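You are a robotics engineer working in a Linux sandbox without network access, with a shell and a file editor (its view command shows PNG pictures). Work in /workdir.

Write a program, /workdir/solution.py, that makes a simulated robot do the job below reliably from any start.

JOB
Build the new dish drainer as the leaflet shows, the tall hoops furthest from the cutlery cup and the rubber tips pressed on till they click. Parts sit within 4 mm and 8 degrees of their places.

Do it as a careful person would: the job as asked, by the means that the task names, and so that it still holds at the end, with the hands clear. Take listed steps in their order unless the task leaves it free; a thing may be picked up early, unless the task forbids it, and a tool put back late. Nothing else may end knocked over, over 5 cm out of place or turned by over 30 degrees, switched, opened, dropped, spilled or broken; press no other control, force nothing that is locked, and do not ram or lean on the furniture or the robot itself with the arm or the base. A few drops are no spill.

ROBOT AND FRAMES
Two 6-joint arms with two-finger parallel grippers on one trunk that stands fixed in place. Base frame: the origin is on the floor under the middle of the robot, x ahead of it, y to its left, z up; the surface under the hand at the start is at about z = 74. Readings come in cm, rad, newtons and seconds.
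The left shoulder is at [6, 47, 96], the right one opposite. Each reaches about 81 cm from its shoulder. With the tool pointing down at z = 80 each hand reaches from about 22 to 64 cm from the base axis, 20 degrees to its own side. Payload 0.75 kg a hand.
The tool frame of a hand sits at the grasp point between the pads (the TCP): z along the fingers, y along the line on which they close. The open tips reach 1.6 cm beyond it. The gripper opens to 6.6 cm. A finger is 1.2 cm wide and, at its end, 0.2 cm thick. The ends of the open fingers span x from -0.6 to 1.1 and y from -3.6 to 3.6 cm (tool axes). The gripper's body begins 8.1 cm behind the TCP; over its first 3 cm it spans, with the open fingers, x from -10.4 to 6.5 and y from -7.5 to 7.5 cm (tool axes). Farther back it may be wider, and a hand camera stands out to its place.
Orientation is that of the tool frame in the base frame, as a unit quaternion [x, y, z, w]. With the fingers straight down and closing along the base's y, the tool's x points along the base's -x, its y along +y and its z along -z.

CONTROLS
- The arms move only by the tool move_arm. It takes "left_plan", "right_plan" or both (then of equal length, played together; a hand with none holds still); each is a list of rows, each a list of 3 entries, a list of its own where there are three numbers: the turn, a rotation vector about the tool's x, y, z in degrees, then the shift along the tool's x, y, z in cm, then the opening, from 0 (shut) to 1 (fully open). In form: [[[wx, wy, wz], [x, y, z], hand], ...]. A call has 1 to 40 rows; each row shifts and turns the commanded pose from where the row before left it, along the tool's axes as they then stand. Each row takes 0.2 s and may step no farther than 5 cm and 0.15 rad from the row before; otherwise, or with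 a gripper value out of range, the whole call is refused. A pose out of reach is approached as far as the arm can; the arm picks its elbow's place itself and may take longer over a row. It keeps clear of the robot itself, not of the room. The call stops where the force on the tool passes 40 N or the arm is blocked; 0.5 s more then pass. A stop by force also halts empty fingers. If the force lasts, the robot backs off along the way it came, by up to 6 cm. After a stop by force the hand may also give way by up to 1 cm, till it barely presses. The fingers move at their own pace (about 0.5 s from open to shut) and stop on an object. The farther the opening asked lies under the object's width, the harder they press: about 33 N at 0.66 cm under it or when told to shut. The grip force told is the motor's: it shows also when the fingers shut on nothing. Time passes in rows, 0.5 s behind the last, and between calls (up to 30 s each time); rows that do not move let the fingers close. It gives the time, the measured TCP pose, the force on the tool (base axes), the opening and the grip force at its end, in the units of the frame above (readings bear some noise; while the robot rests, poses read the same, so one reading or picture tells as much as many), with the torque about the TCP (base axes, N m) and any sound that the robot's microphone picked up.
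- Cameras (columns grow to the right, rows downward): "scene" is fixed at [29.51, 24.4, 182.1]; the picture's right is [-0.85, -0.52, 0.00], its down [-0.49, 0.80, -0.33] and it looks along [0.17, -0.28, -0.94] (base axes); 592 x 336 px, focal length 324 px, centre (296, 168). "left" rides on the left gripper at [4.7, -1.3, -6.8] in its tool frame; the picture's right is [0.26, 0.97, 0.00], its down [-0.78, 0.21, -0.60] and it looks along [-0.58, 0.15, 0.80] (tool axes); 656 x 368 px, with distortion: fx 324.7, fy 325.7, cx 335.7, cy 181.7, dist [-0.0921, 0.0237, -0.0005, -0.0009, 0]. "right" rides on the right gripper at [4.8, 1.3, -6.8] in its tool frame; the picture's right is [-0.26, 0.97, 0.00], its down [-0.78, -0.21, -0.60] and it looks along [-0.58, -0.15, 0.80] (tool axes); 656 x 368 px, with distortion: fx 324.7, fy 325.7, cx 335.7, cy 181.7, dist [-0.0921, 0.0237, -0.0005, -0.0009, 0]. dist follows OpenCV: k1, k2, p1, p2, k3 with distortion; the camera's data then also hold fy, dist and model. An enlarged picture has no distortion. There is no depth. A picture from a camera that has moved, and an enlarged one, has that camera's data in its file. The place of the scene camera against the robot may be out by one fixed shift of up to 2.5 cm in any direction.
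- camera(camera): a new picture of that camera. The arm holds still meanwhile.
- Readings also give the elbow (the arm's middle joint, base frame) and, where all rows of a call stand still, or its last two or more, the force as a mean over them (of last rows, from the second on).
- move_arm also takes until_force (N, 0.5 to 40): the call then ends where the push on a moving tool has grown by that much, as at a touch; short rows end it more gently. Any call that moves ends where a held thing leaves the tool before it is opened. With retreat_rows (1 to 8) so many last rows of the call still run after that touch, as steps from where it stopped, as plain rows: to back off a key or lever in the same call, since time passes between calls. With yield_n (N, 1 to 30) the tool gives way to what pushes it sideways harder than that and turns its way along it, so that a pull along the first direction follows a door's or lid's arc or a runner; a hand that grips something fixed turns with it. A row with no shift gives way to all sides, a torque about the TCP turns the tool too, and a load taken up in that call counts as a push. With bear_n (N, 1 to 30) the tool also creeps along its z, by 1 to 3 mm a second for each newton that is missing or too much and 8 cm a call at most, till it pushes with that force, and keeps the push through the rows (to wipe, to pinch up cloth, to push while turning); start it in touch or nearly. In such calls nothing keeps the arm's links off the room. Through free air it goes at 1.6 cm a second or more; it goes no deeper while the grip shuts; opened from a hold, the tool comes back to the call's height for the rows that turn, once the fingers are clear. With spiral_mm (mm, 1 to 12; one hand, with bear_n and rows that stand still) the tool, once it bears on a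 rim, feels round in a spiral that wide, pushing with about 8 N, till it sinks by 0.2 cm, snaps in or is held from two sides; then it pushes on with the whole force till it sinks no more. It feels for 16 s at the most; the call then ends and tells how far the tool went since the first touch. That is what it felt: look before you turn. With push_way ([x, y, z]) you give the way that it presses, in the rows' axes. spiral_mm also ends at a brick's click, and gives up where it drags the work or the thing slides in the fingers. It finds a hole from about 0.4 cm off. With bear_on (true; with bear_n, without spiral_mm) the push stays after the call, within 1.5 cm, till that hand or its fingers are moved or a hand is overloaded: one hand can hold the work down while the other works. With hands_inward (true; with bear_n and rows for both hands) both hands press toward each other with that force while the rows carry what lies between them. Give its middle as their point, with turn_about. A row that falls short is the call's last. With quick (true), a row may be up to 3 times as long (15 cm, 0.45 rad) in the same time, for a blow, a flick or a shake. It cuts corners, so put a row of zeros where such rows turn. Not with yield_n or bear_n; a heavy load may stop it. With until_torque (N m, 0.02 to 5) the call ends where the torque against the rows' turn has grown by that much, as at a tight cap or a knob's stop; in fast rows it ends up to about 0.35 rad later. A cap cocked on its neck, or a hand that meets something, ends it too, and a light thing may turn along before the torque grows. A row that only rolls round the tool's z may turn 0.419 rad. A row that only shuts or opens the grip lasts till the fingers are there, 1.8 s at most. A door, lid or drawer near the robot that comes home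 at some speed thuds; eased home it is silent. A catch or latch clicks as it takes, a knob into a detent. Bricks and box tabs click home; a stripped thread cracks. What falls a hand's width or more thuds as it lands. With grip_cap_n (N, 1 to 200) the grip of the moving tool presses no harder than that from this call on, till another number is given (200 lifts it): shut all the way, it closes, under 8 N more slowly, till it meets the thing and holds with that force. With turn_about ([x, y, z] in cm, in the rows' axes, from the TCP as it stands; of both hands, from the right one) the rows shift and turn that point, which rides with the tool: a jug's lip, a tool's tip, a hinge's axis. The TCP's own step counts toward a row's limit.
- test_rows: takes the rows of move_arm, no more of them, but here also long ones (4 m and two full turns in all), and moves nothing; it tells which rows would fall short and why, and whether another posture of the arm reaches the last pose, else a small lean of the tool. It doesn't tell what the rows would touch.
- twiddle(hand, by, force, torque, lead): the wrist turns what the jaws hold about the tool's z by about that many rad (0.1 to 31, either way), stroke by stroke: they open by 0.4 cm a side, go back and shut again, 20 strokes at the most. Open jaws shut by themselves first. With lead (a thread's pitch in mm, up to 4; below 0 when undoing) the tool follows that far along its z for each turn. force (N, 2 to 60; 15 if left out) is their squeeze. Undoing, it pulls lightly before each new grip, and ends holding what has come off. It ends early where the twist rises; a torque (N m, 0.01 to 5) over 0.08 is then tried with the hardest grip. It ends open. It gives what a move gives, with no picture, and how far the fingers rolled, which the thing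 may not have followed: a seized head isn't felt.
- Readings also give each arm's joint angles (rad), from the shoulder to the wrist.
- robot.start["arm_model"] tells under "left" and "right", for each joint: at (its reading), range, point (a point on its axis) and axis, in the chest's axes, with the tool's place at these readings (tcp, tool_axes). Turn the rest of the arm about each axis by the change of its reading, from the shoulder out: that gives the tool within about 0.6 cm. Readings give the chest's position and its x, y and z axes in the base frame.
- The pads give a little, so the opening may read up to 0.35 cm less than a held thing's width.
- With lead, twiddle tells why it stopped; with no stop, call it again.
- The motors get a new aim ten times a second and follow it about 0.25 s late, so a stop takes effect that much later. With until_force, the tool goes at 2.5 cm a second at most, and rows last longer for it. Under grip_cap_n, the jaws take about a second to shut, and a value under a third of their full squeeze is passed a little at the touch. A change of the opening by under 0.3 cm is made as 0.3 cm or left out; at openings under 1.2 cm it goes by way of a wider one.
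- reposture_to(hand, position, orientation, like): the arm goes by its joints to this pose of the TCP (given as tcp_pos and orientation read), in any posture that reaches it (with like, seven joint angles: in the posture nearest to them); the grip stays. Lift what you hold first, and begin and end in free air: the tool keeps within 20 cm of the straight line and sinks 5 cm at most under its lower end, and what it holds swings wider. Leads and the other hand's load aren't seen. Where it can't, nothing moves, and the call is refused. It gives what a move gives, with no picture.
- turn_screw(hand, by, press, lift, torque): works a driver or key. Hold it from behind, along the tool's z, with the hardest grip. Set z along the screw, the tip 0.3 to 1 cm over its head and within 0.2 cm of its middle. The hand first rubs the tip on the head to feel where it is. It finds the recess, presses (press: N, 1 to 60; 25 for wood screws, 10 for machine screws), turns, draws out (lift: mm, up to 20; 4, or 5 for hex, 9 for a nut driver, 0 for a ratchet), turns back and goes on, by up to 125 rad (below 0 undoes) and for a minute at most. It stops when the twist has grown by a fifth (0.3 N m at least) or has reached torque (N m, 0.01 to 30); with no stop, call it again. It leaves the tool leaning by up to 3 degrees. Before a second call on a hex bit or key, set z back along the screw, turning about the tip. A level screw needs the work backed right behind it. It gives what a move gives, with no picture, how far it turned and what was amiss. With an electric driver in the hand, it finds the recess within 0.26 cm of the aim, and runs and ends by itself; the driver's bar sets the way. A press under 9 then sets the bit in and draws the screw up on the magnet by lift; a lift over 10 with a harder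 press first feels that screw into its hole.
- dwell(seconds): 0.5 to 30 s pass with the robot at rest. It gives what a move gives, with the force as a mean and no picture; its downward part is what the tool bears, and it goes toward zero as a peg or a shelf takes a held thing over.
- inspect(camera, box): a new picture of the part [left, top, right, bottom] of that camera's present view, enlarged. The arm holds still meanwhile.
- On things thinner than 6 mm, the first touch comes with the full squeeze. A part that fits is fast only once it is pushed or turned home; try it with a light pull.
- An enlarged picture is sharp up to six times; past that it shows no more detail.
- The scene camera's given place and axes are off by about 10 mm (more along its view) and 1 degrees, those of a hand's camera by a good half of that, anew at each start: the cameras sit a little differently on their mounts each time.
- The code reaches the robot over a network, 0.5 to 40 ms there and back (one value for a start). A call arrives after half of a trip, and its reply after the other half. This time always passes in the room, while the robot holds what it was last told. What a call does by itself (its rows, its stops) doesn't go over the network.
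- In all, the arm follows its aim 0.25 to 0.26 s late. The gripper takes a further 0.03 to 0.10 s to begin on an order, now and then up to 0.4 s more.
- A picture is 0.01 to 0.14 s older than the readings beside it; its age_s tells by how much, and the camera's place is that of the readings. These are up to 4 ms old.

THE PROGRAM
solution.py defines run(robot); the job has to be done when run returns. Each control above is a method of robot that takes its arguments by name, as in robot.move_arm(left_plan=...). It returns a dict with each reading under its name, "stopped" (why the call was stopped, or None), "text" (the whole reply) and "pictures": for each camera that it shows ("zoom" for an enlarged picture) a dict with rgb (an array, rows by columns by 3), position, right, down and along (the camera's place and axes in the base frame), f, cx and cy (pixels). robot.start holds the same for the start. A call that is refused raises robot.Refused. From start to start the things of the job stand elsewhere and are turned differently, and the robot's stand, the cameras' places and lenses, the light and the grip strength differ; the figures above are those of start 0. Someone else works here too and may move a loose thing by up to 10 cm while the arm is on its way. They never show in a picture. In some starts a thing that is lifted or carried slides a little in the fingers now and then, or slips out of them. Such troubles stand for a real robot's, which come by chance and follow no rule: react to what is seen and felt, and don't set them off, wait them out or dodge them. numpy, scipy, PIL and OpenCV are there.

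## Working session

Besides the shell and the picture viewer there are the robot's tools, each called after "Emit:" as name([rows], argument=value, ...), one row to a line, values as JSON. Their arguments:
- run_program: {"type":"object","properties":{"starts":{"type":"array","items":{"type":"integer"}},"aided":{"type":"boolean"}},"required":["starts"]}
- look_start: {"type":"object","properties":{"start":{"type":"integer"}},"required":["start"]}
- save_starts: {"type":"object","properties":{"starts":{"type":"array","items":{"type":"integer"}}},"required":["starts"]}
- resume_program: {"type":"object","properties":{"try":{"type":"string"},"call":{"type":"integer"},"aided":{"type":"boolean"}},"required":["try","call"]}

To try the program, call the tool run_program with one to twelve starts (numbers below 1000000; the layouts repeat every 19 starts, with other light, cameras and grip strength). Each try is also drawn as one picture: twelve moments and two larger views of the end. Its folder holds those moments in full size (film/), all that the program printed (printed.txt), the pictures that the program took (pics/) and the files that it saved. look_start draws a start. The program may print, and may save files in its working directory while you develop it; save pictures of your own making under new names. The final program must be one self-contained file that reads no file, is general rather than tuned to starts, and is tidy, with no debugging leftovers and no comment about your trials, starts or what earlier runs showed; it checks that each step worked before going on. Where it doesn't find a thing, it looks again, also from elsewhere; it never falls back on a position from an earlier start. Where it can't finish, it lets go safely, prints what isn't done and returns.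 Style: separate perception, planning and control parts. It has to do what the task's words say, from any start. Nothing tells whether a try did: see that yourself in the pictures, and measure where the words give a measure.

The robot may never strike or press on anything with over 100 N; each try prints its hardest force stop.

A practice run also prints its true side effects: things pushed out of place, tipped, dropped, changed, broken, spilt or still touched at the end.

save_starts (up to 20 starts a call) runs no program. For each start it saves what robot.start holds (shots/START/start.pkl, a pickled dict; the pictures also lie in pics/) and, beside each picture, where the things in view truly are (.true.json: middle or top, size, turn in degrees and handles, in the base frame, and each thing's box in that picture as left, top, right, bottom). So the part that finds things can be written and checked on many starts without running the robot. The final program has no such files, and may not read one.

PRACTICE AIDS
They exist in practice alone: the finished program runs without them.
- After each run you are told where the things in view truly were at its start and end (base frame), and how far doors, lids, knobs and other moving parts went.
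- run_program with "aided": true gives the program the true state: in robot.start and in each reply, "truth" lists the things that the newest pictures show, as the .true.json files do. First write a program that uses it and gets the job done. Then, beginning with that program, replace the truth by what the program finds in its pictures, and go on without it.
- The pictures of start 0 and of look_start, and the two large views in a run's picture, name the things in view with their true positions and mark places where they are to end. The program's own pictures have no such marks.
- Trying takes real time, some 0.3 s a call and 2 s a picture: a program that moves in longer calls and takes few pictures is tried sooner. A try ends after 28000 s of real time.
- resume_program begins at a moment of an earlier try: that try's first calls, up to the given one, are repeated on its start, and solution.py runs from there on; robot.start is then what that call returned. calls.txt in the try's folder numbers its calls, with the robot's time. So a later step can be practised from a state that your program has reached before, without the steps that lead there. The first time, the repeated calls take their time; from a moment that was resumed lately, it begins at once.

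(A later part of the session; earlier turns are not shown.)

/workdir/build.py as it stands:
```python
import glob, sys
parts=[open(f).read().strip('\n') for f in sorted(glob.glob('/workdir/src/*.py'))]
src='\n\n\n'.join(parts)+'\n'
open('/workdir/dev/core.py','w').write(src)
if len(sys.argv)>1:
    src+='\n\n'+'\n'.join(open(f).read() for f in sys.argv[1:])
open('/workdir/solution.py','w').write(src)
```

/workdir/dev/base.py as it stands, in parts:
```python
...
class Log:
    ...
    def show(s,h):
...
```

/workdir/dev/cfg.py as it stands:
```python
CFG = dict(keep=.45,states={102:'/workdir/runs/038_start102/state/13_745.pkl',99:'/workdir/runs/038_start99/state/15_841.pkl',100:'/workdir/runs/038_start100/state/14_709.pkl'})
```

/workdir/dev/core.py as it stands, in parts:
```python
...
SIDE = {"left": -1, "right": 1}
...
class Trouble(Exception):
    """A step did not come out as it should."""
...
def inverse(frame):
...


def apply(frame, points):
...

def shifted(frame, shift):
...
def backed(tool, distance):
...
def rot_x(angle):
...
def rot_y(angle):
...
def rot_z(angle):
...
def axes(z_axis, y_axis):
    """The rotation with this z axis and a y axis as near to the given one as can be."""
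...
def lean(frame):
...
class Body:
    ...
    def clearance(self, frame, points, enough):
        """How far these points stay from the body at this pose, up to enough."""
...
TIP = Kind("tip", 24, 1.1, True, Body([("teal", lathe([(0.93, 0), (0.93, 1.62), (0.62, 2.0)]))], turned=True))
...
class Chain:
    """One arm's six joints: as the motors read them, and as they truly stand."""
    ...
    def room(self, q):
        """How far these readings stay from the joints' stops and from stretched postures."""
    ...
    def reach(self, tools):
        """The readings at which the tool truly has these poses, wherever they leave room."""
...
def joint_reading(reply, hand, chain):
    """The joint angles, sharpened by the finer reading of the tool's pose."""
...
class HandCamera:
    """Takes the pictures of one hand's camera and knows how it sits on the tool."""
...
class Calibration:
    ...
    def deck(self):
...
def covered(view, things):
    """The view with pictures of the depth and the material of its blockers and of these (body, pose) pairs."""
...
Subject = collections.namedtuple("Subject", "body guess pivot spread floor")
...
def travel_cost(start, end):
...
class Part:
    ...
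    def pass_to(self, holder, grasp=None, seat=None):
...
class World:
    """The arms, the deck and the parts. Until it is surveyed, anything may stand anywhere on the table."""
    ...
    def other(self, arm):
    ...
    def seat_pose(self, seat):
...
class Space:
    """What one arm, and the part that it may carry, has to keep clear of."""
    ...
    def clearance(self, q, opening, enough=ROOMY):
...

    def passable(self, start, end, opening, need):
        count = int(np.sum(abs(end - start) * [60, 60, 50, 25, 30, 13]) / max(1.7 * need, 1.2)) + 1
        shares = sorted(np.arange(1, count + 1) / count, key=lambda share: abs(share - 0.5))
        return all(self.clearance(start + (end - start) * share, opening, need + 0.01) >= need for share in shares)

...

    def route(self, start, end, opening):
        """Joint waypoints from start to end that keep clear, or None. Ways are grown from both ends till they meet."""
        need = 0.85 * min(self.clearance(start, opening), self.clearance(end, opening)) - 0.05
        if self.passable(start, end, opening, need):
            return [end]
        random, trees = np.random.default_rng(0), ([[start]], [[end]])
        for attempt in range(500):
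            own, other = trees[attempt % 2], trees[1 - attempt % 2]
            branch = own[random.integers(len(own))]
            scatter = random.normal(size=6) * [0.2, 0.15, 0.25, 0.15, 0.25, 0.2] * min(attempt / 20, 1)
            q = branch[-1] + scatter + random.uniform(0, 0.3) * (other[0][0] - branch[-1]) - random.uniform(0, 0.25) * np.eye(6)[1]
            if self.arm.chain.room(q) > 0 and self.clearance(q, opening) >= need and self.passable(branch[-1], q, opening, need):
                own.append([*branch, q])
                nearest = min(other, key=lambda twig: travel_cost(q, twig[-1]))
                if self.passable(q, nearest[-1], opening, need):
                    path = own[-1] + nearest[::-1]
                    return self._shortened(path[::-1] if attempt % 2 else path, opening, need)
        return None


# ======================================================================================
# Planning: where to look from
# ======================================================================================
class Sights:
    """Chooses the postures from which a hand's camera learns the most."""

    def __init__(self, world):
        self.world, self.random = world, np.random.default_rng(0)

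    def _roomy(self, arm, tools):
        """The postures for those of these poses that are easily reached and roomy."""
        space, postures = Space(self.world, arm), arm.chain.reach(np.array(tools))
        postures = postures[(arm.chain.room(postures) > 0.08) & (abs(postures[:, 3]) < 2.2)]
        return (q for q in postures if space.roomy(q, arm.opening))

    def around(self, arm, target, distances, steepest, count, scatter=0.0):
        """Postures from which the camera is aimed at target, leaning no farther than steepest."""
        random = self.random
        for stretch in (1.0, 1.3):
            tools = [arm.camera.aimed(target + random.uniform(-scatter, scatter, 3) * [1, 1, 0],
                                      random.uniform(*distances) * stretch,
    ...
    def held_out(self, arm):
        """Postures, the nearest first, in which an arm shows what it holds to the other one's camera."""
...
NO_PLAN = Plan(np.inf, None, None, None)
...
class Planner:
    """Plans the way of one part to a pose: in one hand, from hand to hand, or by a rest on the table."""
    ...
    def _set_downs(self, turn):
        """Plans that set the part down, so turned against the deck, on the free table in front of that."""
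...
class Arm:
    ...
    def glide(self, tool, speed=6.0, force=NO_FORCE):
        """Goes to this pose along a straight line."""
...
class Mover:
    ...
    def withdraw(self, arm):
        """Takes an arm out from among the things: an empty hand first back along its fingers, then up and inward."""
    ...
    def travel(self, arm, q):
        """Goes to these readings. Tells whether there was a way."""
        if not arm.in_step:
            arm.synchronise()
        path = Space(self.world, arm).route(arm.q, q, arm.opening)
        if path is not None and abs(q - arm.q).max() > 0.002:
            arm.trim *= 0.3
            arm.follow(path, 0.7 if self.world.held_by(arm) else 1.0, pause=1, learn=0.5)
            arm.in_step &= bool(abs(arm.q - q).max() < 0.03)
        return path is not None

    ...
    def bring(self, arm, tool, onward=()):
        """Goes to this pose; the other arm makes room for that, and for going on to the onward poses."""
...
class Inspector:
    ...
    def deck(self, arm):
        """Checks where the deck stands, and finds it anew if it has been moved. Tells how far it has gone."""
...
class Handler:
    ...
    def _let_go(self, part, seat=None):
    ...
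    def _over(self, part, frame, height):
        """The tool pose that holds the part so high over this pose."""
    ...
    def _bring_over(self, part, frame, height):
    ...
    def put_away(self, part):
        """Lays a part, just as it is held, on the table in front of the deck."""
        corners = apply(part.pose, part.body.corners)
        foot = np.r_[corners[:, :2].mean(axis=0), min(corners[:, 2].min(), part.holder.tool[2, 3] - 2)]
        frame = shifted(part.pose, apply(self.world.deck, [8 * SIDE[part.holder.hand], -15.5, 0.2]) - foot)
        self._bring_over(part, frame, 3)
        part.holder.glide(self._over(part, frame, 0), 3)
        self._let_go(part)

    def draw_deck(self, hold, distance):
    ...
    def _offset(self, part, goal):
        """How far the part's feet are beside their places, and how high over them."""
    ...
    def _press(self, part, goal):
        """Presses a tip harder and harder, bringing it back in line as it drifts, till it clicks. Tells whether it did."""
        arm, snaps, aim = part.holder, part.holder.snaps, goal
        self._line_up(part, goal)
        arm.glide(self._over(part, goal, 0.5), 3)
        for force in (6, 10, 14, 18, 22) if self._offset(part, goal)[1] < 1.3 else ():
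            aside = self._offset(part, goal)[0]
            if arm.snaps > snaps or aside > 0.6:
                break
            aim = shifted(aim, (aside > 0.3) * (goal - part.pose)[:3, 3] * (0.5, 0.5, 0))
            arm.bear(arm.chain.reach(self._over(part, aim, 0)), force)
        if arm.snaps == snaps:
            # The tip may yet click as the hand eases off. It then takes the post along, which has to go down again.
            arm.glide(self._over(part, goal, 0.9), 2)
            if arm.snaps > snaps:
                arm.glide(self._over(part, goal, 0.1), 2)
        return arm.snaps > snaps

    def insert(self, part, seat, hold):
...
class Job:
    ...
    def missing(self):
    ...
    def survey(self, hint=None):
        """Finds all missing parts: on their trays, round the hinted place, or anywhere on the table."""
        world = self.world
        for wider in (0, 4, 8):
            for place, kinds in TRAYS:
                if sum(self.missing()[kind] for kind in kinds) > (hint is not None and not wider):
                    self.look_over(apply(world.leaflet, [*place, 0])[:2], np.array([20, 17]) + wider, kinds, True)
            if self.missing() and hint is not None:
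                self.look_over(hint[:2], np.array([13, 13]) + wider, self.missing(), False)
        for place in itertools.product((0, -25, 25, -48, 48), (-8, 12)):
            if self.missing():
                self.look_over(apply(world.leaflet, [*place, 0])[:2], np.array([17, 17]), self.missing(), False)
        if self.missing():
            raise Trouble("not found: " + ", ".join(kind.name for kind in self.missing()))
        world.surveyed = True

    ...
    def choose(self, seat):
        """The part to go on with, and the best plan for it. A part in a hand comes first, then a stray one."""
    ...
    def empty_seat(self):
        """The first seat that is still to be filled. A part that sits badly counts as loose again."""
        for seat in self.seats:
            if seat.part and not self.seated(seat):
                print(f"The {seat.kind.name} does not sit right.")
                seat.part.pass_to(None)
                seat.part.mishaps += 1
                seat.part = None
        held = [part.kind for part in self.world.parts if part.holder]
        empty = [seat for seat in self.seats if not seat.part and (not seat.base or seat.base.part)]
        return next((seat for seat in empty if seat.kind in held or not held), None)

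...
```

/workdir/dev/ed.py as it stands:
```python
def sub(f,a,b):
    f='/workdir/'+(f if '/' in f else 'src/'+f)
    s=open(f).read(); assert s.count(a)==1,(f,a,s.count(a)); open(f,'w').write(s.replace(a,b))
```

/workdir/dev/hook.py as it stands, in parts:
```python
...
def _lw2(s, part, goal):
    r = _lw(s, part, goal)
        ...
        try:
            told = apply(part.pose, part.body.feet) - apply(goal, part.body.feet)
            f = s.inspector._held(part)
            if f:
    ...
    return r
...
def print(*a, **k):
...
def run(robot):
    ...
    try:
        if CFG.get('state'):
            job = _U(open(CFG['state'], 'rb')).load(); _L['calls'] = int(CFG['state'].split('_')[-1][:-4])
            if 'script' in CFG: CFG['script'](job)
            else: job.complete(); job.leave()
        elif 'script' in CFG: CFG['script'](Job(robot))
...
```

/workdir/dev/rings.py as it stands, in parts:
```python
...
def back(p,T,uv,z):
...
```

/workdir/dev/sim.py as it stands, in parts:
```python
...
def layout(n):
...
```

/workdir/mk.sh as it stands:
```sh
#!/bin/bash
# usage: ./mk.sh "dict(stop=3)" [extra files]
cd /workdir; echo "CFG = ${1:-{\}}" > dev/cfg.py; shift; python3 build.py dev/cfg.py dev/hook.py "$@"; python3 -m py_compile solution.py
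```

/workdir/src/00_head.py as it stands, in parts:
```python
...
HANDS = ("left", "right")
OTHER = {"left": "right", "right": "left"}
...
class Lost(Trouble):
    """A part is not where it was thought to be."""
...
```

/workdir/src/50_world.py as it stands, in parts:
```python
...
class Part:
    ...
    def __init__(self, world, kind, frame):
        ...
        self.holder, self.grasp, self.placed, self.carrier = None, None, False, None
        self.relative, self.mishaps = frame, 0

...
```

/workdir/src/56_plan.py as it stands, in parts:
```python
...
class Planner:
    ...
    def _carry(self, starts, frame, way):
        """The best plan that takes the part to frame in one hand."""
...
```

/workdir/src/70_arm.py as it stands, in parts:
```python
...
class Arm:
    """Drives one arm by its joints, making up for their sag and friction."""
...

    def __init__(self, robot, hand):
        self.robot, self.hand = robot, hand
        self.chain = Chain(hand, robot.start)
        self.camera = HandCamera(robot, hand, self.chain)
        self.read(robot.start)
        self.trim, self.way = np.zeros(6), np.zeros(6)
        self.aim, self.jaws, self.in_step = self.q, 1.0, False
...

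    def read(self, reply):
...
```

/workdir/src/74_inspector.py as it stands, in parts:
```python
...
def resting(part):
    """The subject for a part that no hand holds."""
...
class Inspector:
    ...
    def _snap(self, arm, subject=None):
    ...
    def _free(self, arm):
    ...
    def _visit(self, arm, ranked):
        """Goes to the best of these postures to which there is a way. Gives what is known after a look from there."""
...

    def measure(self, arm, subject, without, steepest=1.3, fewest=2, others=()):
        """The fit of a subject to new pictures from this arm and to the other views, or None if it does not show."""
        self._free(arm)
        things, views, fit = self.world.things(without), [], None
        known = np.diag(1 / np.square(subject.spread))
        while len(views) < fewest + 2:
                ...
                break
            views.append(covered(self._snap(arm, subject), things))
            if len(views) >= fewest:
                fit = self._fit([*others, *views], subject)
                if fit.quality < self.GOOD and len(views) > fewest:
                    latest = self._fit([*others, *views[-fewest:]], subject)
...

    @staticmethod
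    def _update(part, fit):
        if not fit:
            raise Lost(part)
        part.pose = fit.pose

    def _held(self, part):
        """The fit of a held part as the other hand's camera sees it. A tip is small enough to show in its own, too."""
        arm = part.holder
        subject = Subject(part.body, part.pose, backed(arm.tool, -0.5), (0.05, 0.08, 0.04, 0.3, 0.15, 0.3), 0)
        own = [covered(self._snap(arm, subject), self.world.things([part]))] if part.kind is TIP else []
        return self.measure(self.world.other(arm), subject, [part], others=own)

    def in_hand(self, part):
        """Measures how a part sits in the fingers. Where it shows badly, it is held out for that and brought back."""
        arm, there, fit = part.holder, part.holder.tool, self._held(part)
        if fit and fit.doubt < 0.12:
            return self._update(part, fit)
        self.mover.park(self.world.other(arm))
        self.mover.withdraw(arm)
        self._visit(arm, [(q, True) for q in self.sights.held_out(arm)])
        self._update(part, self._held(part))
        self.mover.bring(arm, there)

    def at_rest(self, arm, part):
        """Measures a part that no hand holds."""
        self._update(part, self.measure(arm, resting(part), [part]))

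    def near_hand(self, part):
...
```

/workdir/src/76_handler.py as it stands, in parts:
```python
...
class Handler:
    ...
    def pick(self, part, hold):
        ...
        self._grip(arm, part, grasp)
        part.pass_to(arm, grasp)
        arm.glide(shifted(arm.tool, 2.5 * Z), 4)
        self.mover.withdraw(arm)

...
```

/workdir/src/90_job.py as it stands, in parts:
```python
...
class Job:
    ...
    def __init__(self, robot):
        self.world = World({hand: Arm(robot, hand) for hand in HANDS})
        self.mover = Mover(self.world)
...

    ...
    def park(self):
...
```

```bash
cd /workdir; grep -h '!! move_arm' runs/038_*/log.txt | grep -v "None heard" | cut -c1-400 | tail -4; grep -n "\.read(\|\.reply" src/*.py dev/hook.py | cut -c1-150; cat src/56_plan.py
```

```text
 869 1616   !! move_arm None right hand out of reach, approached as far as the arm can: row 23 (row 23: the arm would meet the robot's body; short by 0.5 cm and 0.0 rad) 
 874 1626   !! move_arm None right hand out of reach, approached as far as the arm can: row 20 (row 20: the arm would meet the robot's body; short by 0.4 cm and 0.0 rad) 
 880 1638   !! move_arm None right hand out of reach, approached as far as the arm can: row 23 (row 23: the arm would meet the robot's body; short by 0.4 cm and 0.0 rad) 
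 100  231   !! move_arm None right hand out of reach, approached as far as the arm can: row 5 (row 5: the arm can't take that pose from this posture; short by 1.8 cm and 0.087 rad) 
src/70_arm.py:19:        self.read(robot.start)
src/70_arm.py:25:        self.reply = reply
src/70_arm.py:66:            self.read(self.robot.move_arm(**{self.hand + "_plan": rows[first:first + 40]}))
src/70_arm.py:68:                              for line in self.reply["text"].splitlines())
src/70_arm.py:69:            if self.reply["stopped"] or "out of reach" in self.reply["text"]:
src/70_arm.py:71:                raise Trouble(f"the {self.hand} arm stopped: {self.reply['stopped'] or 'out of reach'}")
src/70_arm.py:81:            self.read(self.robot.reposture_to(hand=self.hand, position=tool[:3, 3].tolist(),
src/70_arm.py:138:        self.read(self.robot.dwell(seconds=1.0))
dev/hook.py:125:    if f: LOG('bear', f, 'off', (s.tool[:3, 3] - s.chain.tool(q)[:3, 3]).round(2), 'F', s.reply[s.hand + '_contact_force'], 'turn %.1f
# ======================================================================================
# Planning: how a part gets to its place
# ======================================================================================
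# A part is held by first, and goes to second by this way: "insert", "rest" or "pass".
Plan = collections.namedtuple("Plan", "cost first way second")
NO_PLAN = Plan(np.inf, None, None, None)


def cheapest(plans):
    return min(plans, key=lambda plan: plan.cost, default=NO_PLAN)


def hold_on_deck(world, arm):
    """The best hold of this arm on the deck's ledge."""
    stances = Stances(Space(world, arm, others=[]), grasps(LEDGE), world.deck @ LEDGE_PLACE)
    hold = min(map(stances.hold, range(len(stances.choices))), key=lambda hold: hold.cost + hold.grasp.skew)
    if hold.frame is None:
        raise Trouble("the deck cannot be reached")
    return hold


class Planner:
    """Plans the way of one part to a pose: in one hand, from hand to hand, or by a rest on the table."""

    PASS_COST, REST_COST = 1.6, 2.5

    def __init__(self, world, part, goal, hold=None):
        self.world, self.part, self.goal, self.kind = world, part, goal, part.kind
        self.spaces = {hand: Space(world, arm, [part], [], loaded=False) for hand, arm in world.arms.items()}
        self.all = grasps(part.kind)
        if part.holder and not hold:
            hold = Hold(0.0, part.holder, part.grasp.moved(inverse(part.relative)), part.pose)
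        self.starts = {hold.arm.hand: InAir(hold.arm, [hold.grasp], hold.frame)} if hold else self._stances(part.pose)

    def _ratings(self, choices, share):
        """The costs of these grasps, with this share of their skew. After mishaps, other grasps get their chance."""
        chance = np.random.default_rng(self.part.mishaps).uniform(0, max(self.part.mishaps - 1, 0), len(choices))
        return np.array([grasp.risk + share * grasp.skew for grasp in choices]) + chance * (len(choices) > 1)

    def _stances(self, frame):
        choices = grasps_when_fallen(self.kind) if fallen(frame) else self.all
        return {hand: Stances(space, choices, frame, 0.1 * fallen(frame)) for hand, space in self.spaces.items()}

    def _carry(self, starts, frame, way):
        """The best plan that takes the part to frame in one hand."""
        best = NO_PLAN
        for hand, firsts in starts.items():
            seconds = Stances(self.spaces[hand], firsts.choices, frame, 0.15 if self.part.holder else 0.0)
            extras = self._ratings(firsts.choices, 1)
            bounds = extras + firsts.least + seconds.least
            for index in np.argsort(bounds):
                if bounds[index] >= best.cost - 0.1:
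                    break
                second = seconds.hold(index)
                if extras[index] + second.cost < best.cost:
                    first = firsts.hold(index)
                    best = cheapest([best, Plan(extras[index] + first.cost + second.cost, first, way, second)])
        return best

    def meeting(self, first, second):
        """A pose of the part in the air at which the arms of these two holds can both grip it, or None."""
        holds = (first, second)
        a, b = (hold.grasp.frame for hold in holds)
        own = pose(axes(a[:3, 2] + b[:3, 2] + 1e-3 * a[:3, 0], a[:3, 2] - b[:3, 2]), (a[:3, 3] + b[:3, 3]) / 2)
        frames = np.array([pose(rot_z(yaw) @ rot_x(roll) @ axes(bearing(0, tilt), Y * SIDE[first.arm.hand]), [x, 0, 0])
                           for yaw in (-0.4, 0, 0.4) for roll in (-0.4, 0, 0.4) for tilt in np.arange(-0.6, 2.0, 0.3)
                           for x in self.world.leaflet[0, 3] - np.array([12, 6, 0])]) @ inverse(own)
        frames[:, 2, 3] += self.world.table + 23
        postures = [hold.arm.chain.reach(frames @ np.array([hold.grasp.frame, backed(hold.grasp.frame, 9)])[:, None])
                    for hold in holds]
        room = np.min([hold.arm.chain.room(qs).min(axis=0) for hold, qs in zip(holds, postures)], axis=0)
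        costs = sum(0.1 * qs[0, :, 3] ** 2 + 0.02 * qs[0, :, 5] ** 2 for qs in postures) - 2 * np.minimum(room, 0.45)
        for k in [k for k in np.argsort(costs) if room[k] > 0.08][:25]:
            stands = [(qs[0, k], hold.grasp.opening) for hold, qs in zip(holds, postures)]
            if all(self.spaces[hold.arm.hand].roomy(*stand) for hold, stand in zip(holds, stands)):
                if Space(self.world, second.arm, self.world.parts, first.arm.shape(*stands[0])).clearance(*stands[1]) > 0.3:
                    return frames[k]
        return None

    def _pairs(self, firsts, seconds, extras):
        """Pairs of holds whose hands come from different sides, each with its cost so far; roughly the cheapest first."""
        own, first_extras = np.array([grasp.frame for grasp in firsts.choices])[:, None, None], self._ratings(firsts.choices, 0.1)
        frames = turns(self.kind)[::max(1, self.kind.turns // 12)] @ np.array([grasp.frame for grasp in self.all])[:, None]
        spread = np.arccos(np.clip(np.sum(frames[..., :3, 2] * own[..., :3, 2], axis=-1), -1, 1))
        apart = np.linalg.norm(frames[..., :3, 3] - own[..., :3, 3], axis=-1) * np.sin(spread / 2)
        costs = self.PASS_COST + first_extras[:, None, None] + extras[:, None] + 0.8 * np.maximum(1.3 - spread, 0)
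        bounds = np.where((spread > 0.7) & (apart > 1.5), costs + firsts.least[:, None, None] + seconds.least[:, None], np.inf)
        order = np.argsort(bounds, axis=None)[:np.isfinite(bounds).sum()]
        for i, k, turn in zip(*np.unravel_index(order, bounds.shape)):
            second = seconds.hold(k)
            if np.isfinite(second.cost) and np.isfinite((first := firsts.hold(i)).cost):
                yield (bounds[i, k, turn], costs[i, k, turn] + first.cost + second.cost,
                       first, second._replace(grasp=second.grasp.moved(frames[k, turn])))

    def _pass(self, firsts, seconds, extras, limit):
        """The best plan that costs less than limit and passes the part from one hand to the other."""
        best, patience = NO_PLAN._replace(cost=limit), 6000
        for bound, cost, first, second in self._pairs(firsts, seconds, extras):
            if bound >= best.cost - 0.2 or patience < 0:
                break
            if cost < best.cost - 0.1:
                clearance = hands_apart(first.grasp, second.grasp, first.arm.hand)
                cost, patience = cost + 1.5 * (1.5 - clearance) ** 2, patience - (8 if best.way else 1)
                if clearance > 0.5 and cost < best.cost:
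                    frame, patience = self.meeting(first, second), patience - 20
                    best = best if frame is None else Plan(cost, first, "pass", second._replace(frame=frame))
        return best if best.way else NO_PLAN

    def _passes(self, limit):
        for hand, firsts in self.starts.items():
            yield self._pass(firsts, Stances(self.spaces[OTHER[hand]], self.all, self.goal), self._ratings(self.all, 1), limit)

    def _relays(self):
        """Plans that pass the part to the other hand, only to take it back with a better grasp."""
        random = np.random.default_rng(0)
        for _, (hand, firsts) in itertools.product(range(6), self.starts.items()):
            extras = self._ratings(self.all, 0) + random.exponential(20, len(self.all))
            there = self._pass(firsts, InAir(self.world.arms[OTHER[hand]], self.all), extras, np.inf)
            if there.way and (back := Planner(self.world, self.part, self.goal, there.second).plan(roundabout=False)).way:
                yield there._replace(cost=there.cost + back.cost)

    def _set_downs(self, turn):
        """Plans that set the part down, so turned against the deck, on the free table in front of that."""
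        world, corners = self.world, self.kind.body.corners @ turn.T
        low, high = corners.min(axis=0), corners.max(axis=0)
        for u, v in sorted(itertools.product((0, -5, 5, -10, 10), (2.5, 4)), key=lambda spot: abs(spot[0]) - spot[1]):
            spot = world.deck @ pose(turn, [u - (low[0] + high[0]) / 2, -12 - v - high[1], -low[2]])
            outline = apply(spot, self.kind.body.box)
            if outline[:, 0].min() > world.leaflet[0, 3] - 19 and all(
                    body.clearance(frame, outline, 9) > 2.3 for body, frame in world.things([self.part])):
                if (down := self._carry(self.starts, spot, "rest")).way:
                    yield down

    def _rests(self):
        """Plans that stand the part on the table, where a hand can take it on."""
        for down in self._set_downs(np.eye(3)):
            if (on := self._carry(self._stances(down.second.frame), self.goal, "insert")).way:
                yield down._replace(cost=self.REST_COST + down.cost + on.cost)

    def _layings(self):
        """Plans that lay a fallen part on its side, at a place and in a direction from which it can be taken on."""
        for yaw, side in itertools.product(np.radians(range(0, 360, 45)), (rot_x(np.pi / 2), rot_y(np.pi / 2))):
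            if self.kind.body.hollow or side[0, 0] > 0.5:
                for down in itertools.islice(self._set_downs(rot_z(yaw) @ side), 0, None, 3):
                    on = copy.copy(self)
                    on.starts = self._stances(down.second.frame)
                    if (onward := on.plan(roundabout=False)).way:
                        yield down._replace(cost=self.REST_COST + down.cost + onward.cost)

    def plan(self, limit=np.inf, roundabout=True):
        """The best plan, if it costs less than limit. Roundabout ways are sought only where there is no other."""
        best = self._carry(self.starts, self.goal, "insert")
        if self.kind is not TIP and min(best.cost, limit) > self.PASS_COST + 0.5:
            best = cheapest([best, *self._passes(min(best.cost, limit))])
        if self.kind.stands and min(best.cost, limit) > self.REST_COST + 1.5:
            best = cheapest([best, *itertools.islice(self._rests(), 2)])
        if roundabout and np.isinf(min(best.cost, limit)):
            best = next(itertools.chain(self._relays() if self.kind is not TIP else (),
                                        self._layings() if fallen(self.part.pose) else ()), NO_PLAN)
        return best
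```

```bash
cd /workdir; grep -h '!! move_arm' runs/03*/log.txt | grep "\[\[\|\[None" | cut -c1-60,200-520 | tail -4; grep -h '!! move_arm' runs/03*/log.txt | grep -o "\[\[.*\|\[None.*" | tail -4
```

```text
 799 1465   !! move_arm stopped in row 6 (right hand): the fmeasured one right hand out of reach, approached as far as the arm can: row 6 (row 6: the arm would meet the robot's body; short by 0.6 cm and 0.017 rad) | stopped in row 6 (right hand): the force on the tool passed its limit at 40 N (the readings are from after the stop)  [[0.258, -0.367, 0.0, 1.878, 0.031, 1.635, 0.24
[[0.258, -0.367, 0.0, 1.878, 0.031, 1.635, 0.243], [1.061, 0.407, 0.0, 2.391, -3.06, 0.429, -2.902]]
```

```bash
cd /workdir; awk '/==== seat 14/{f=1} f' runs/038_start100/log.txt | cut -c1-200 | grep -v "= park\|SEATED\|settle" | sed -n 8,48p; echo; grep -n -B12 -A3 "thud" runs/038_start99/log.txt | cut -c1-200 | head -50
```

```text
 725 1342    = measure left ->  fit q1.60 n148 v2 d0.051 step [0. 0. 0.] [ 0.    0.03 -0.07] 061_measure
 725 1342   = at_rest post[49.57 7.99 75.42 h-106 l0.2] ->  
 735 1352    = measure left ->  fit q0.77 n87 v5 d0.083 step [ 1.1  1.5 -0.5] [ 0.06 -0.12 -0.24] 062_measure
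 735 1352   = in_hand tip[49.65 7.70 92.72 h-121 l1.9] ->  
 746 1369    = _line_up tip[49.57 7.91 87.88 h-121 l0.3] -> 0.08 
 748 1371    slow miss [0.16 0.08 0.41] turn 0.5
 748 1371   = _press tip[49.70 8.07 87.74 h-121 l0.7] -> False 
 749 1373  X insert the tip did not go in 
 749 1373  PRINT Looking again, as the tip did not go in.
 749 1373  > recover tip[49.65 7.98 89.72 h-121 l0.7] False
 751 1375  = choose seat tip -> tip[49.75 7.99 91.02 h-122 l1.0] plan 0.6 r(-0.0,-0.1,1.2 p41 l1 c0.0) insert r(-0.0,-0.1,1.2 p41 l1 c0.1) 
 751 1375  > insert tip[49.75 7.99 91.02 h-122 l1.0] seat tip r(-0.0,-0.1,1.2 p41 l1 c0.1)
 756 1386    = measure left ->  fit q1.42 n146 v2 d0.055 step [ 0.  0. -0.] [ 0.04 -0.03 -0.04] 063_measure
 756 1386   = at_rest post[49.54 7.97 75.38 h-106 l0.3] ->  
 767 1407    = measure left ->  fit q0.67 n85 v5 d0.095 step [-0.2 -1.2  0.2] [-0.44  0.16 -0.32] 064_measure
 767 1407   = in_hand tip[49.53 8.15 93.12 h-121 l1.5] ->  
 783 1430    = _line_up tip[49.50 7.92 88.03 h-121 l0.3] -> 0.03 
 785 1431    slow miss [0.09 0.07 0.43] turn 0.4
 785 1431   = _press tip[49.58 8.03 87.71 h-121 l0.6] -> False 
 786 1434  X insert the tip did not go in 
 786 1434  PRINT Looking again, as the tip did not go in.
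 786 1434  > recover tip[49.52 7.86 89.27 h-121 l0.3] False
 788 1436  = choose seat tip -> tip[49.55 7.83 91.27 h-121 l0.4] noplan 
 788 1436  > put_away tip[49.55 7.83 91.27 h-121 l0.4]
 790 1451   !! move_arm None heard: thud 
 791 1453   !! move_arm None right hand out of reach, approached as far as the arm can: row 4 (row 4: the arm would meet the robot's body; short by 0.4 cm and 0.017 rad) 
 791 1453  X put_away the right arm stopped: out of reach 
 791 1453  PRINT Looking again, as the right arm stopped: out of reach.
 791 1453  > recover tip[25.66 -10.51 77.08 h-124 l2.4] False
 794 1457  = choose seat tip -> tip[24.71 -9.42 81.90 h-125 l4.7] noplan 
 794 1457  > put_away tip[24.71 -9.42 81.90 h-125 l4.7]
 799 1465   !! move_arm stopped in row 6 (right hand): the force on the tool passed its limit at 40 N (the readings are from after the stop) (hand on the robot's body); the commanded pose is now the m
 799 1465  X put_away the right arm stopped: stopped in row 6 (right hand): the force on the tool passed its limit at 40 N (the readings are from after the stop) (hand on the robot's body); the comman
 799 1465  PRINT Looking again, as the right arm stopped: stopped in row 6 (right hand): the force on the tool passed its limit at 40 N (the readings are from after the stop) (hand on the robot's body
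 799 1465  > recover tip[25.53 -9.96 77.04 h-127 l6.4] False
 801 1468  = choose seat tip -> tip[25.60 -9.64 84.55 h-126 l6.8] noplan 
 801 1468  > put_away tip[25.60 -9.64 84.55 h-126 l6.8]
 804 1475   !! move_arm None right hand out of reach, approached as far as the arm can: row 20 (row 20: the arm would meet the robot's body; short by 0.5 cm and 0.0 rad) 
 804 1475  X put_away the right arm stopped: out of reach 
 804 1475  PRINT Looking again, as the right arm stopped: out of reach.
 804 1475  > recover tip[25.79 -9.80 77.23 h-127 l9.1] False

468-1028 1880   > find_anew post[56.06 -4.38 75.39 h-138 l0.5]
469-1030 1887     = measure left 0.80 1 ->  fit q0.66 n73 v1 d0.057 step [ 0.  -0.   0.1] [-0.09 -0.03  0.  ] 086_measure
470-1030 1887    = deck left -> 0.12 
471-1030 1887    > survey 
472-1043 1908     find post 0 of 1 087_find
473-1055 1935     find post 0 of 1 088_find
474-1067 1970     find post 0 of 1 089_find
475-1079 1996     find post 0 of 1 090_find
476-1093 2041     find post 0 of 1 091_find
477-1105 2078     find post 1 of 1 [47.97 4.52 76.13 h-55 l82.4] 092_find
478-1105 2078  > check 
479-1112 2099   = park left ->  
480:1113 2100   !! move_arm None heard: thud 
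481-1121 2136   = park right ->  
482-1122 2138   = park left ->  
483-1122 2138   > put_away tip[30.25 -40.15 106.15 h0 l30.2]
```

```bash
cd /workdir; cp -r src src_bak_040; python3 - <<'E'
import sys; sys.path.insert(0,'dev')
from ed import sub
sub('70_arm.py','''    def __init__(self, robot, hand):
        self.robot, self.hand = robot, hand
        self.chain = Chain(hand, robot.start)
        self.camera = HandCamera(robot, hand, self.chain)
        self.read(robot.start)
''','''    def __init__(self, robot, hand):
        self.robot, self.hand, self.partner = robot, hand, None
        self.chain = Chain(hand, robot.start)
        self.camera = HandCamera(robot, hand, self.chain)
        self.read(robot.start)
''')
sub('70_arm.py','''        self.reply = reply
        self.q = joint_reading(reply, self.hand, self.chain)
        self.opening = reply[self.hand + "_opening"]
''','''        """Takes the readings of both arms, since the idle one creeps."""
        self.reply = reply
        for arm in filter(None, (self, self.partner)):
            arm.q, arm.opening = joint_reading(reply, arm.hand, arm.chain), reply[arm.hand + "_opening"]
''')
sub('70_arm.py','''        self.read(self.robot.dwell(seconds=1.0))
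''','''        self.read(self.robot.dwell(seconds=1.0))


def both_arms(robot):
    arms = {hand: Arm(robot, hand) for hand in HANDS}
    for hand, arm in arms.items():
        arm.partner = arms[OTHER[hand]]
    return arms
''')
sub('90_job.py','World({hand: Arm(robot, hand) for hand in HANDS})','World(both_arms(robot))')
sub('74_inspector.py','''    def measure(self, arm, subject, without, steepest=1.3, fewest=2, others=()):
        """The fit of a subject to new pictures from this arm and to the other views, or None if it does not show."""
        self._free(arm)
        things, views, fit = self.world.things(without), [], None
''','''    def measure(self, arm, subject, without, steepest=1.3, fewest=2, others=(), holder=None):
        """The fit of a subject to new pictures from this arm and to the other views, or None if it does not show.
        If the subject rides on a holder, the fit is as if that had stayed where it is now."""
        still = holder and holder.tool
        self._free(arm)
        things, views, fit = self.world.things(without), [], None
''')
sub('74_inspector.py','''            views.append(covered(self._snap(arm, subject), things))
            if len''','''            views.append(covered(self._snap(arm, subject), things))
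            if holder:
                views[-1].pose = still @ inverse(holder.tool) @ views[-1].pose
            if len''')
sub('74_inspector.py','''    @staticmethod
    def _update(part, fit):
        if not fit:
            raise Lost(part)
        part.pose = fit.pose

    def _held(self, part):
        """The fit of a held part as the other hand's camera sees it. A tip is small enough to show in its own, too."""
        arm = part.holder
        subject = Subject(part.body, part.pose, backed(arm.tool, -0.5), (0.05, 0.08, 0.04, 0.3, 0.15, 0.3), 0)
        own = [covered(self._snap(arm, subject), self.world.things([part]))] if part.kind is TIP else []
        return self.measure(self.world.other(arm), subject, [part], others=own)

    def in_hand(self, part):
        """Measures how a part sits in the fingers. Where it shows badly, it is held out for that and brought back."""
        arm, there, fit = part.holder, part.holder.tool, self._held(part)
        if fit and fit.doubt < 0.12:
            return self._update(part, fit)
        self.mover.park(self.world.other(arm))
        self.mover.withdraw(arm)
        self._visit(arm, [(q, True) for q in self.sights.held_out(arm)])
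        self._update(part, self._held(part))
        self.mover.bring(arm, there)

    def at_rest(self, arm, part):
        """Measures a part that no hand holds."""
        self._update(part, self.measure(arm, resting(part), [part]))
''','''    def _held(self, part, most_doubt):
        """Measures a held part with the other hand's camera; a tip is small enough to show in the holder's own, too.
        Tells whether it showed clearly enough."""
        arm, tool = part.holder, part.holder.tool
        subject = Subject(part.body, part.pose, backed(tool, -0.5), (0.05, 0.08, 0.04, 0.3, 0.15, 0.3), 0)
        own = [covered(self._snap(arm, subject), self.world.things([part]))] if part.kind is TIP else []
        fit = self.measure(arm.partner, subject, [part], others=own, holder=arm)
        if clear := bool(fit) and fit.doubt < most_doubt:
            part.relative = inverse(tool) @ fit.pose
        return clear

    def in_hand(self, part):
        """Measures how a part sits in the fingers. Where it shows badly, it is held out for that and brought back."""
        arm, there = part.holder, part.holder.tool
        if not self._held(part, 0.12):
            self.mover.park(arm.partner)
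            self.mover.withdraw(arm)
            self._visit(arm, [(q, True) for q in self.sights.held_out(arm)])
            if not self._held(part, np.inf):
                raise Lost(part)
            self.mover.bring(arm, there)

    def at_rest(self, arm, part):
        """Measures a part that no hand holds."""
        if not (fit := self.measure(arm, resting(part), [part])):
            raise Lost(part)
        part.pose = fit.pose
''')
E
grep -n "world.other(\|self.other(\|def other" src/*.py | cut -c1-170; cat src/00_head.py src/25_robot_shape.py
```

```text
src/50_world.py:49:    def other(self, arm):
src/50_world.py:66:        return [(finger_body(arm.opening), arm.chain.tool(q)), (PLATFORM, np.eye(4)), *self.other(arm).shape()]
src/50_world.py:78:        things = world.things([*without, held]) + (world.other(arm).shape() if others is None else others)
src/72_mover.py:40:        other, things = self.world.other(arm), [*self.world.parts, DECK]
src/72_mover.py:48:        other, q = self.world.other(arm), arm.chain.reach(tool)
src/74_inspector.py:142:        search = self.seek([self.world.other(arm)], arm.tool[:3, 3] - reach, arm.tool[:3, 3] + reach, 4)
src/76_handler.py:104:        self.inspector.at_rest(self.world.other(arm), part)
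src/76_handler.py:217:        arm, observer, height = part.holder, self.world.other(part.holder), part.kind.depth + 2
"""Builds the dish drainer with two arms, in the order of its leaflet.

Lengths are in cm and angles in rad; poses are 4 x 4 matrices in the base frame.
"""
import collections
import contextlib
import copy
import functools
import itertools

import cv2
import numpy as np
from scipy import ndimage
from scipy.optimize import least_squares
from scipy.spatial import ConvexHull, cKDTree
from scipy.spatial.transform import Rotation

HANDS = ("left", "right")
OTHER = {"left": "right", "right": "left"}
SIDE = {"left": -1, "right": 1}
X, Y, Z = np.eye(3)
FULL_OPENING = 6.6


class Trouble(Exception):
    """A step did not come out as it should."""


class Lost(Trouble):
    """A part is not where it was thought to be."""

    def __init__(self, part):
        super().__init__(f"the {part.kind.name} is not where it was")
        self.part = part
# ======================================================================================
# The robot's own shape
# ======================================================================================
# A finger's cross-sections: tool z, from x, to x, inner and outer face beyond the half opening.
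FINGER = [(1.75, -0.45, 0.85, 0.0, 0.22), (-4.8, -3.15, 2.2, 0.55, 2.9), (-7.2, -2.4, 2.0, 0.6, 2.9)]
LINKS = [Body([("robot", block((-8, -4, -4), (4, 4, 33)))], 2.0),
         Body([("robot", block((-3, -4, -3), (3, 4, 32.5)))], 2.0),
         Body([("robot", block((-3, -3.5, -2.5), (4.5, 3.5, 7)))], 1.5)]


@functools.cache
def palm_body(hand):
    side = SIDE[hand]
    blocks = [((-3.1, -7.6, -9.8), (1.9, 7.6, -7.1)), ((-4.1, -2.4, -13.8), (3.0, 2.4, -8.4)),
              ((-12.5, -2.8, -14.5), (-4.0, 2.8, -9.3)), ((1.8, -0.2 * side, -9.4), (6.5, 2.8 * side, -6.8))]
    return Body([("robot", block(*corners)) for corners in blocks], 1.0)


@functools.cache
def _finger_body(tenths):
    pieces = []
    for side in (-1, 1):
        rings = [block((x0, side * (tenths / 20 + inner), z), (x1, side * (tenths / 20 + outer), z))
                 for z, x0, x1, inner, outer in FINGER]
        pieces += [np.vstack(rings), np.vstack([rings[1], block((1.5, rings[1][0, 1], -5.6), (2.7, rings[1][2, 1], -3.4))])]
    return Body([("robot", corners) for corners in pieces], 0.5)


def finger_body(opening):
    return _finger_body(int(round(opening * 10)))


PLATFORM = Body([("robot", block((-25, -60, 60), (18, 60, 83.3)))]
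                + [("robot", block((-4, y - 7, 83), (13, y + 7, 101))) for y in (-47, 47)])
TRUNK = Body([("robot", block((-40, -22, 60), (8, 22, 200)))])


def arm_things(hand, chain, q, opening):
    """The (body, pose) pairs of an arm at these readings, from the upper arm to the fingers."""
    tool = chain.tool(q)
    return [*zip(LINKS, chain.frames(q + chain.error[:6])), (palm_body(hand), tool), (finger_body(opening), tool)]
```

```bash
cd /workdir; python3 - <<'E'
import sys,re; sys.path.insert(0,'dev')
from ed import sub
sub('50_world.py','''    def other(self, arm):
        return self.arms[OTHER[arm.hand]]

''','')
import glob
for f in glob.glob('src/*.py')+['dev/hook.py','dev/s_hover.py']:
    s=open(f).read(); t=re.sub(r'(?:self\.world|s\.world|world|self|w)\.other\(([a-z\.]+)\)',r'\1.partner',s)
    if t!=s: open(f,'w').write(t)
s=open('src/50_world.py').read()
a=s.index('    def passable(')
s=s[:a]+'''    def route(self, start, end, opening):
        """Joint waypoints from start to end that keep clear, or None."""
        return Route(self, start, end, opening).waypoints()


class Route:
    """A way through a space. It keeps about as clear as its ends are; where an end is tight, it soon gains room."""

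    def __init__(self, space, start, end, opening):
        self.space, self.ends, self.opening = space, np.array([start, end]), opening
        self.margins = np.array([0.85 * space.clearance(q, opening) - 0.05 for q in self.ends])
        self.wanted = max(self.margins.min(), 0.5)

    @staticmethod
    def _sweep(start, end):
        """About how far the hand goes between these readings."""
        return np.sum(abs(end - start) * [60, 60, 50, 25, 30, 13], axis=-1)

    def _free(self, q):
        need = min(self.wanted, *self.margins + 0.1 * self._sweep(self.ends, q))
        return self.space.clearance(q, self.opening, need + 0.01) >= need

    def _passable(self, start, end):
        count = int(self._sweep(start, end) / max(1.7 * self.wanted, 1.2)) + 1
        shares = sorted(np.arange(1, count + 1) / count, key=lambda share: abs(share - 0.5))
        return all(self._free(start + (end - start) * share) for share in shares)

    def _shortened(self, path):
        """The waypoints after the first, without those that can be skipped."""
        k = next(k for k in range(len(path) - 1, 0, -1) if k == 1 or self._passable(path[0], path[k]))
        return [path[k]] + (self._shortened(path[k:]) if k + 1 < len(path) else [])

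    def waypoints(self):
        """The straight way if it is free. Otherwise ways are grown from both ends till they meet."""
        if self._passable(*self.ends):
            return [self.ends[1]]
        random, trees = np.random.default_rng(0), [[[end]] for end in self.ends]
        for attempt in range(500):
            own, other = trees[attempt % 2], trees[1 - attempt % 2]
            branch = own[random.integers(len(own))]
            q = branch[-1] + random.normal(size=6) * [0.2, 0.15, 0.25, 0.15, 0.25, 0.2] * min(attempt / 20, 1)
            q += random.uniform(0, 0.3) * (other[0][0] - branch[-1]) - random.uniform(0, 0.25) * np.eye(6)[1]
            if self.space.arm.chain.room(q) > 0 and self._free(q) and self._passable(branch[-1], q):
                own.append([*branch, q])
                nearest = min(other, key=lambda twig: travel_cost(q, twig[-1]))
                if self._passable(q, nearest[-1]):
                    path = own[-1] + nearest[::-1]
                    return self._shortened(path[::-1] if attempt % 2 else path)
        return None
'''
s=s.replace('''    def route(self, start, end, opening):
        """Joint waypoints from start to end that keep clear, or None."""
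        return Route(self, start, end, opening).waypoints()


class Route''','''
class Route''')
open('src/50_world.py','w').write(s)
sub('72_mover.py','Space(self.world, arm).route(arm.q, q, arm.opening)','Route(Space(self.world, arm), arm.q, q, arm.opening).waypoints()')
sub('56_plan.py','''    def plan(self, limit=np.inf''','''    def way_down(self):
        """The plan that gets a held part onto the table: as it rests best, or else as it hangs from a hand that points down."""
        rests = [np.eye(3)] if self.kind.stands else [rot_x(np.pi / 2), rot_x(-np.pi / 2)]
        hanging = [rot_y(pitch) @ axes(-Z, Y) @ self.part.relative[:3, :3] for pitch in (0, 0.5, -0.5)]
        yaws = [rot_z(yaw) for yaw in np.radians([0, 180, 90, 270, 45, 135, 225, 315])]
        return next((down for turn in rests + hanging for yaw in yaws for down in self._set_downs(yaw @ turn)), NO_PLAN)

    def plan(self, limit=np.inf''')
sub('76_handler.py','''        """Lays a part, just as it is held, on the table in front of the deck."""
        corners = apply(part.pose, part.body.corners)
        foot = np.r_[corners[:, :2].mean(axis=0), min(corners[:, 2].min(), part.holder.tool[2, 3] - 2)]
        frame = shifted(part.pose, apply(self.world.deck, [8 * SIDE[part.holder.hand], -15.5, 0.2]) - foot)
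        self._bring_over(part, frame, 3)
        part.holder.glide(self._over(part, frame, 0), 3)
        self._let_go(part)
''','''        """Lays a held part on the table in front of the deck."""
        plan = Planner(self.world, part, None).way_down()
        if not plan.way:
            raise Trouble(f"no place was found to lay the {part.kind.name} down")
        self._bring_over(part, plan.second.frame, 3)
        part.holder.glide(self._over(part, plan.second.frame, 0.15), 3)
        self._let_go(part)
''')
sub('76_handler.py','''            if arm.snaps > snaps or aside > 0.6:
                break
''','''            if arm.snaps > snaps or aside > 0.6 or force > 10 and height > 0.9:
                break
''')
sub('76_handler.py','''            aside = self._offset(part, goal)[0]
            if arm.snaps''','''            aside, height = self._offset(part, goal)
            if arm.snaps''')
sub('90_job.py','''        """The first seat that is still to be filled. A part that sits badly counts as loose again."""''','''        """The seat to fill next: the first empty one that suits what a hand holds. A part that sits badly counts as loose."""''')
sub('90_job.py','''        return next((seat for seat in empty if seat.kind in held or not held), None)''','''        return min(empty, key=lambda seat: seat.kind not in held, default=None)''')
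sub('90_job.py','''            if self.missing():
                self.attempt(self.survey)
            part, plan = self.choose(seat)
''','''            if spare := next((part for part in self.world.parts if part.holder and part.kind is not seat.kind), None):
                self.attempt(functools.partial(self.handler.put_away, spare), spare)
                continue
            if self.missing():
                self.attempt(self.survey)
            part, plan = self.choose(seat)
''')
sub('dev/hook.py',"""_L['calls'] = int(CFG['state'].split('_')[-1][:-4])
""","""_L['calls'] = int(CFG['state'].split('_')[-1][:-4])
            for h, a in job.world.arms.items(): a.partner = job.world.arms[OTHER[h]]
""")
sub('dev/hook.py',"""        if CFG.get('state'):
""","""        if CFG.get('states'): CFG['state'] = CFG['states'][int(os.getcwd().split('start')[-1])]
        if CFG.get('state'):
""")
sub('dev/hook.py','f = s.inspector._held(part)','f = None')
E
sed -n '/def way_out/,/^class Route/p' src/50_world.py | tail -8; grep -n "other(\|route(\|passable(\|World(" dev/*.py | grep -v core.py | cut -c1-160; cat dev/rob.py | head -50
```

```text
            if clearance > best[0] - 0.02:
                best = (clearance, there)
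            if not tightest < clearance < ROOMY - 0.01:
                break
        return best[1]


class Route:
dev/h.py:8:        s.cal=Calibration({h:a.camera for h,a in s.arms.items()}); s.items=[]; s.moves=[]; s.world=World(s.arms,s.cal)
dev/rt.py:3:src=open('/tmp/core_old.py').read(); src=src[src.index('    def route('):]; src=src[:src.index('        return None\n')+20]
dev/s_cup.py:3:    part,plan=job.choose(seat); h=job.handler; arm=part.holder; obs=job.world.other(arm); ins=job.inspector
dev/s_tip.py:3:    part,plan=job.choose(seat); h=job.handler; arm=part.holder; obs=job.world.other(arm); ins=job.inspector; w=job.world
"""offline plans with random arm errors and the drawing policy"""
from sim import *
def play2(n,seed):
    job=layout(n); w=job.world; r=np.random.default_rng(seed); out=[]
    for a in w.arms.values():
        a.chain.error[:6]=r.normal(size=6)*np.radians([1.2,.3,.3,3,1.8,3]); a.chain.error[6:9]=r.normal(size=3)*.25
        a.q=a.chain.reach(pose(axes(-Z,Y),[30,-40*SIDE[a.hand],108]))
    S=pose(None,[*r.normal(size=2)*.6,0]); w.deck=w.leaflet=S@w.deck
    for p in w.parts: p.pose=S@p.pose
    home={a:a.q for a in w.arms.values()}
    for seat in job.seats:
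        txt=''
        for k in range(9):
            part,plan=job.choose(seat)
            if (seat.kind is DISH or not plan.way) and (d:=job.overreach(seat)):
                try: hold_on_deck(w,w.arms['right'])
                except Trouble: txt+='!'
                d-=.3; w.deck=shifted(w.deck@LEDGE_PLACE,-d*w.deck[:3,1])@pose(rot_z(-.03*d))@inverse(LEDGE_PLACE); txt+='D'; continue
            if not plan.way or (part.holder and plan.way=='insert'):
                txt+='' if plan.way else 'FAIL'
                part.pass_to(None,seat=seat); part.pose=w.seat_pose(seat); seat.part=part; break
            if not part.holder: txt+='%.0f'%plan.cost; h=plan.first; part.pose=h.frame
            elif plan.way=='rest':
                txt+='r'; part.pass_to(None); part.pose=plan.second.frame; continue
            else: h=plan.second; txt+='p'; part.pose=h.frame
            part.pass_to(None); h.arm.q=h.arm.chain.reach(h.frame@h.grasp.frame); part.pass_to(h.arm,h.grasp)
        else: txt+='LOOP'; break
        for a in home: a.q=home[a]
        out.append(txt)
    return out
for a in sys.argv[2:]:
    for seed in eval(sys.argv[1]):
        t=time.time(); o=play2(int(a),seed*100+int(a)); print(a,seed,*o,'%.0fs'%(time.time()-t),flush=True)
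```

```bash
cd /workdir; python3 build.py >/dev/null; cat > dev/wd.py <<'E'
"""offline: way_down for the parts as the planner holds them"""
from sim import *
for n in map(int,sys.argv[1:]):
    job=layout(n); w=job.world; out=[]; t0=time.time()
    home={a:a.q for a in w.arms.values()}
    for seat in job.seats:
        part,plan=job.choose(seat)
        if plan.way:
            for h in (plan.first,plan.second)[:1+(plan.way=='pass')]:
                part.pose=h.frame; part.pass_to(None); h.arm.q=h.arm.chain.reach(h.frame@h.grasp.frame); part.pass_to(h.arm,h.grasp)
                t=time.time(); d=Planner(w,part,None).way_down()
                out.append(seat.kind.name[:3]+(':%.0f'%np.degrees(lean(d.second.frame)) if d.way else ':NONE')+('(%.0fs)'%(time.time()-t) if time.time()-t>3 else ''))
                part.pass_to(None); h.arm.q=home[h.arm]
        part.pass_to(None,seat=seat); part.pose=w.seat_pose(seat); seat.part=part
    print(n,'deck x %.0f'%w.deck[0,3],*out,flush=True)
E
cd dev; timeout 550 python3 wd.py 5 15 7 2
```

```text
5 deck x 41 han:0 han:45 han:30 tal:0 tal:15 tal:0 tal:0 low:21 low:15 low:15 low:15 pos:30 pos:45 pos:15 tip:0 tip:0 tip:0 spo:NONE cup:NONE div:0
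15 deck x 57 han:15 han:30 han:45 tal:15 tal:15 tal:15 tal:15 low:33 low:30 low:30 low:33 pos:45 pos:90 pos:45 tip:0 tip:0 tip:0 cup:NONE div:30
7 deck x 52 han:0 han:47 han:30 tal:0 tal:0 tal:0 tal:0 low:21 low:15 low:15 low:15 pos:60 pos:30 pos:45 pos:90 pos:45 tip:0 tip:0 tip:0 spo:NONE cup:NONE div:15
2 deck x 43 han:0 han:33 tal:0 tal:15 tal:15 tal:15 low:15 low:0 low:0 low:0 pos:45 pos:60 pos:30 pos:30 tip:50 tip:0 tip:0 spo:NONE cup:NONE div:0
```

```bash
cd /workdir; python3 - <<'E'
import sys,re; sys.path.insert(0,'dev')
from ed import sub
sub('56_plan.py','''    def _set_downs(self, turn):
        """Plans that set the part down, so turned against the deck, on the free table in front of that."""''','''    def _set_downs(self, turn, room=19.0):
        """Plans that set the part down, so turned against the deck, on the free table in front of that."""''')
sub('56_plan.py','world.leaflet[0, 3] - 19 and all(','world.leaflet[0, 3] - room and all(')
sub('56_plan.py','''        """The plan that gets a held part onto the table: as it rests best, or else as it hangs from a hand that points down."""
''','''        """The plan that gets a held part out of the hand: back to where it was taken from, or onto the table, either as it
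        rests best or as it hangs from a hand that points down."""
        if (back := self._carry(self.starts, self.part.home, "rest")).way:
            return back
''')
sub('56_plan.py','for down in self._set_downs(yaw @ turn)), NO_PLAN)','for down in self._set_downs(yaw @ turn, 20.7)), NO_PLAN)')
sub('50_world.py','self.relative, self.mishaps = frame, 0','self.relative, self.home, self.mishaps = frame, frame, 0')
sub('76_handler.py','''        part.pass_to(arm, grasp)
        arm.glide(shifted''','''        part.home = part.pose
        part.pass_to(arm, grasp)
        arm.glide(shifted''')
sub('76_handler.py','"""Lays a held part on the table in front of the deck."""','"""Gets rid of a held part, with no look at how it sits in the fingers."""')
sub('dev/hook.py',"""            for h, a in job.world.arms.items(): a.partner""","""            for p in job.world.parts: p.home = getattr(p, 'home', p.pose)
            for h, a in job.world.arms.items(): a.partner""")
E
python3 build.py >/dev/null; cd dev; timeout 550 python3 wd.py 5 15; cd ..; ./mk.sh "dict(keepsearch=1,keep=.6,slow=1,stop=16,states={102:'/workdir/runs/038_start102/state/13_745.pkl',99:'/workdir/runs/038_start99/state/15_841.pkl',100:'/workdir/runs/038_start100/state/14_709.pkl'})"
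```

```text
5 deck x 41 han:0 han:0 han:30 tal:0 tal:0 tal:0 tal:0 low:0 low:0 low:0 low:0 pos:0 pos:0 pos:0 tip:0 tip:0 tip:0 spo:0 cup:0 div:0
15 deck x 57 han:0 han:0 han:45 tal:0 tal:0 tal:0 tal:0 low:0 low:0 low:0 low:0 pos:0 pos:90 pos:0 tip:0 tip:0 tip:0 cup:0 div:0
```

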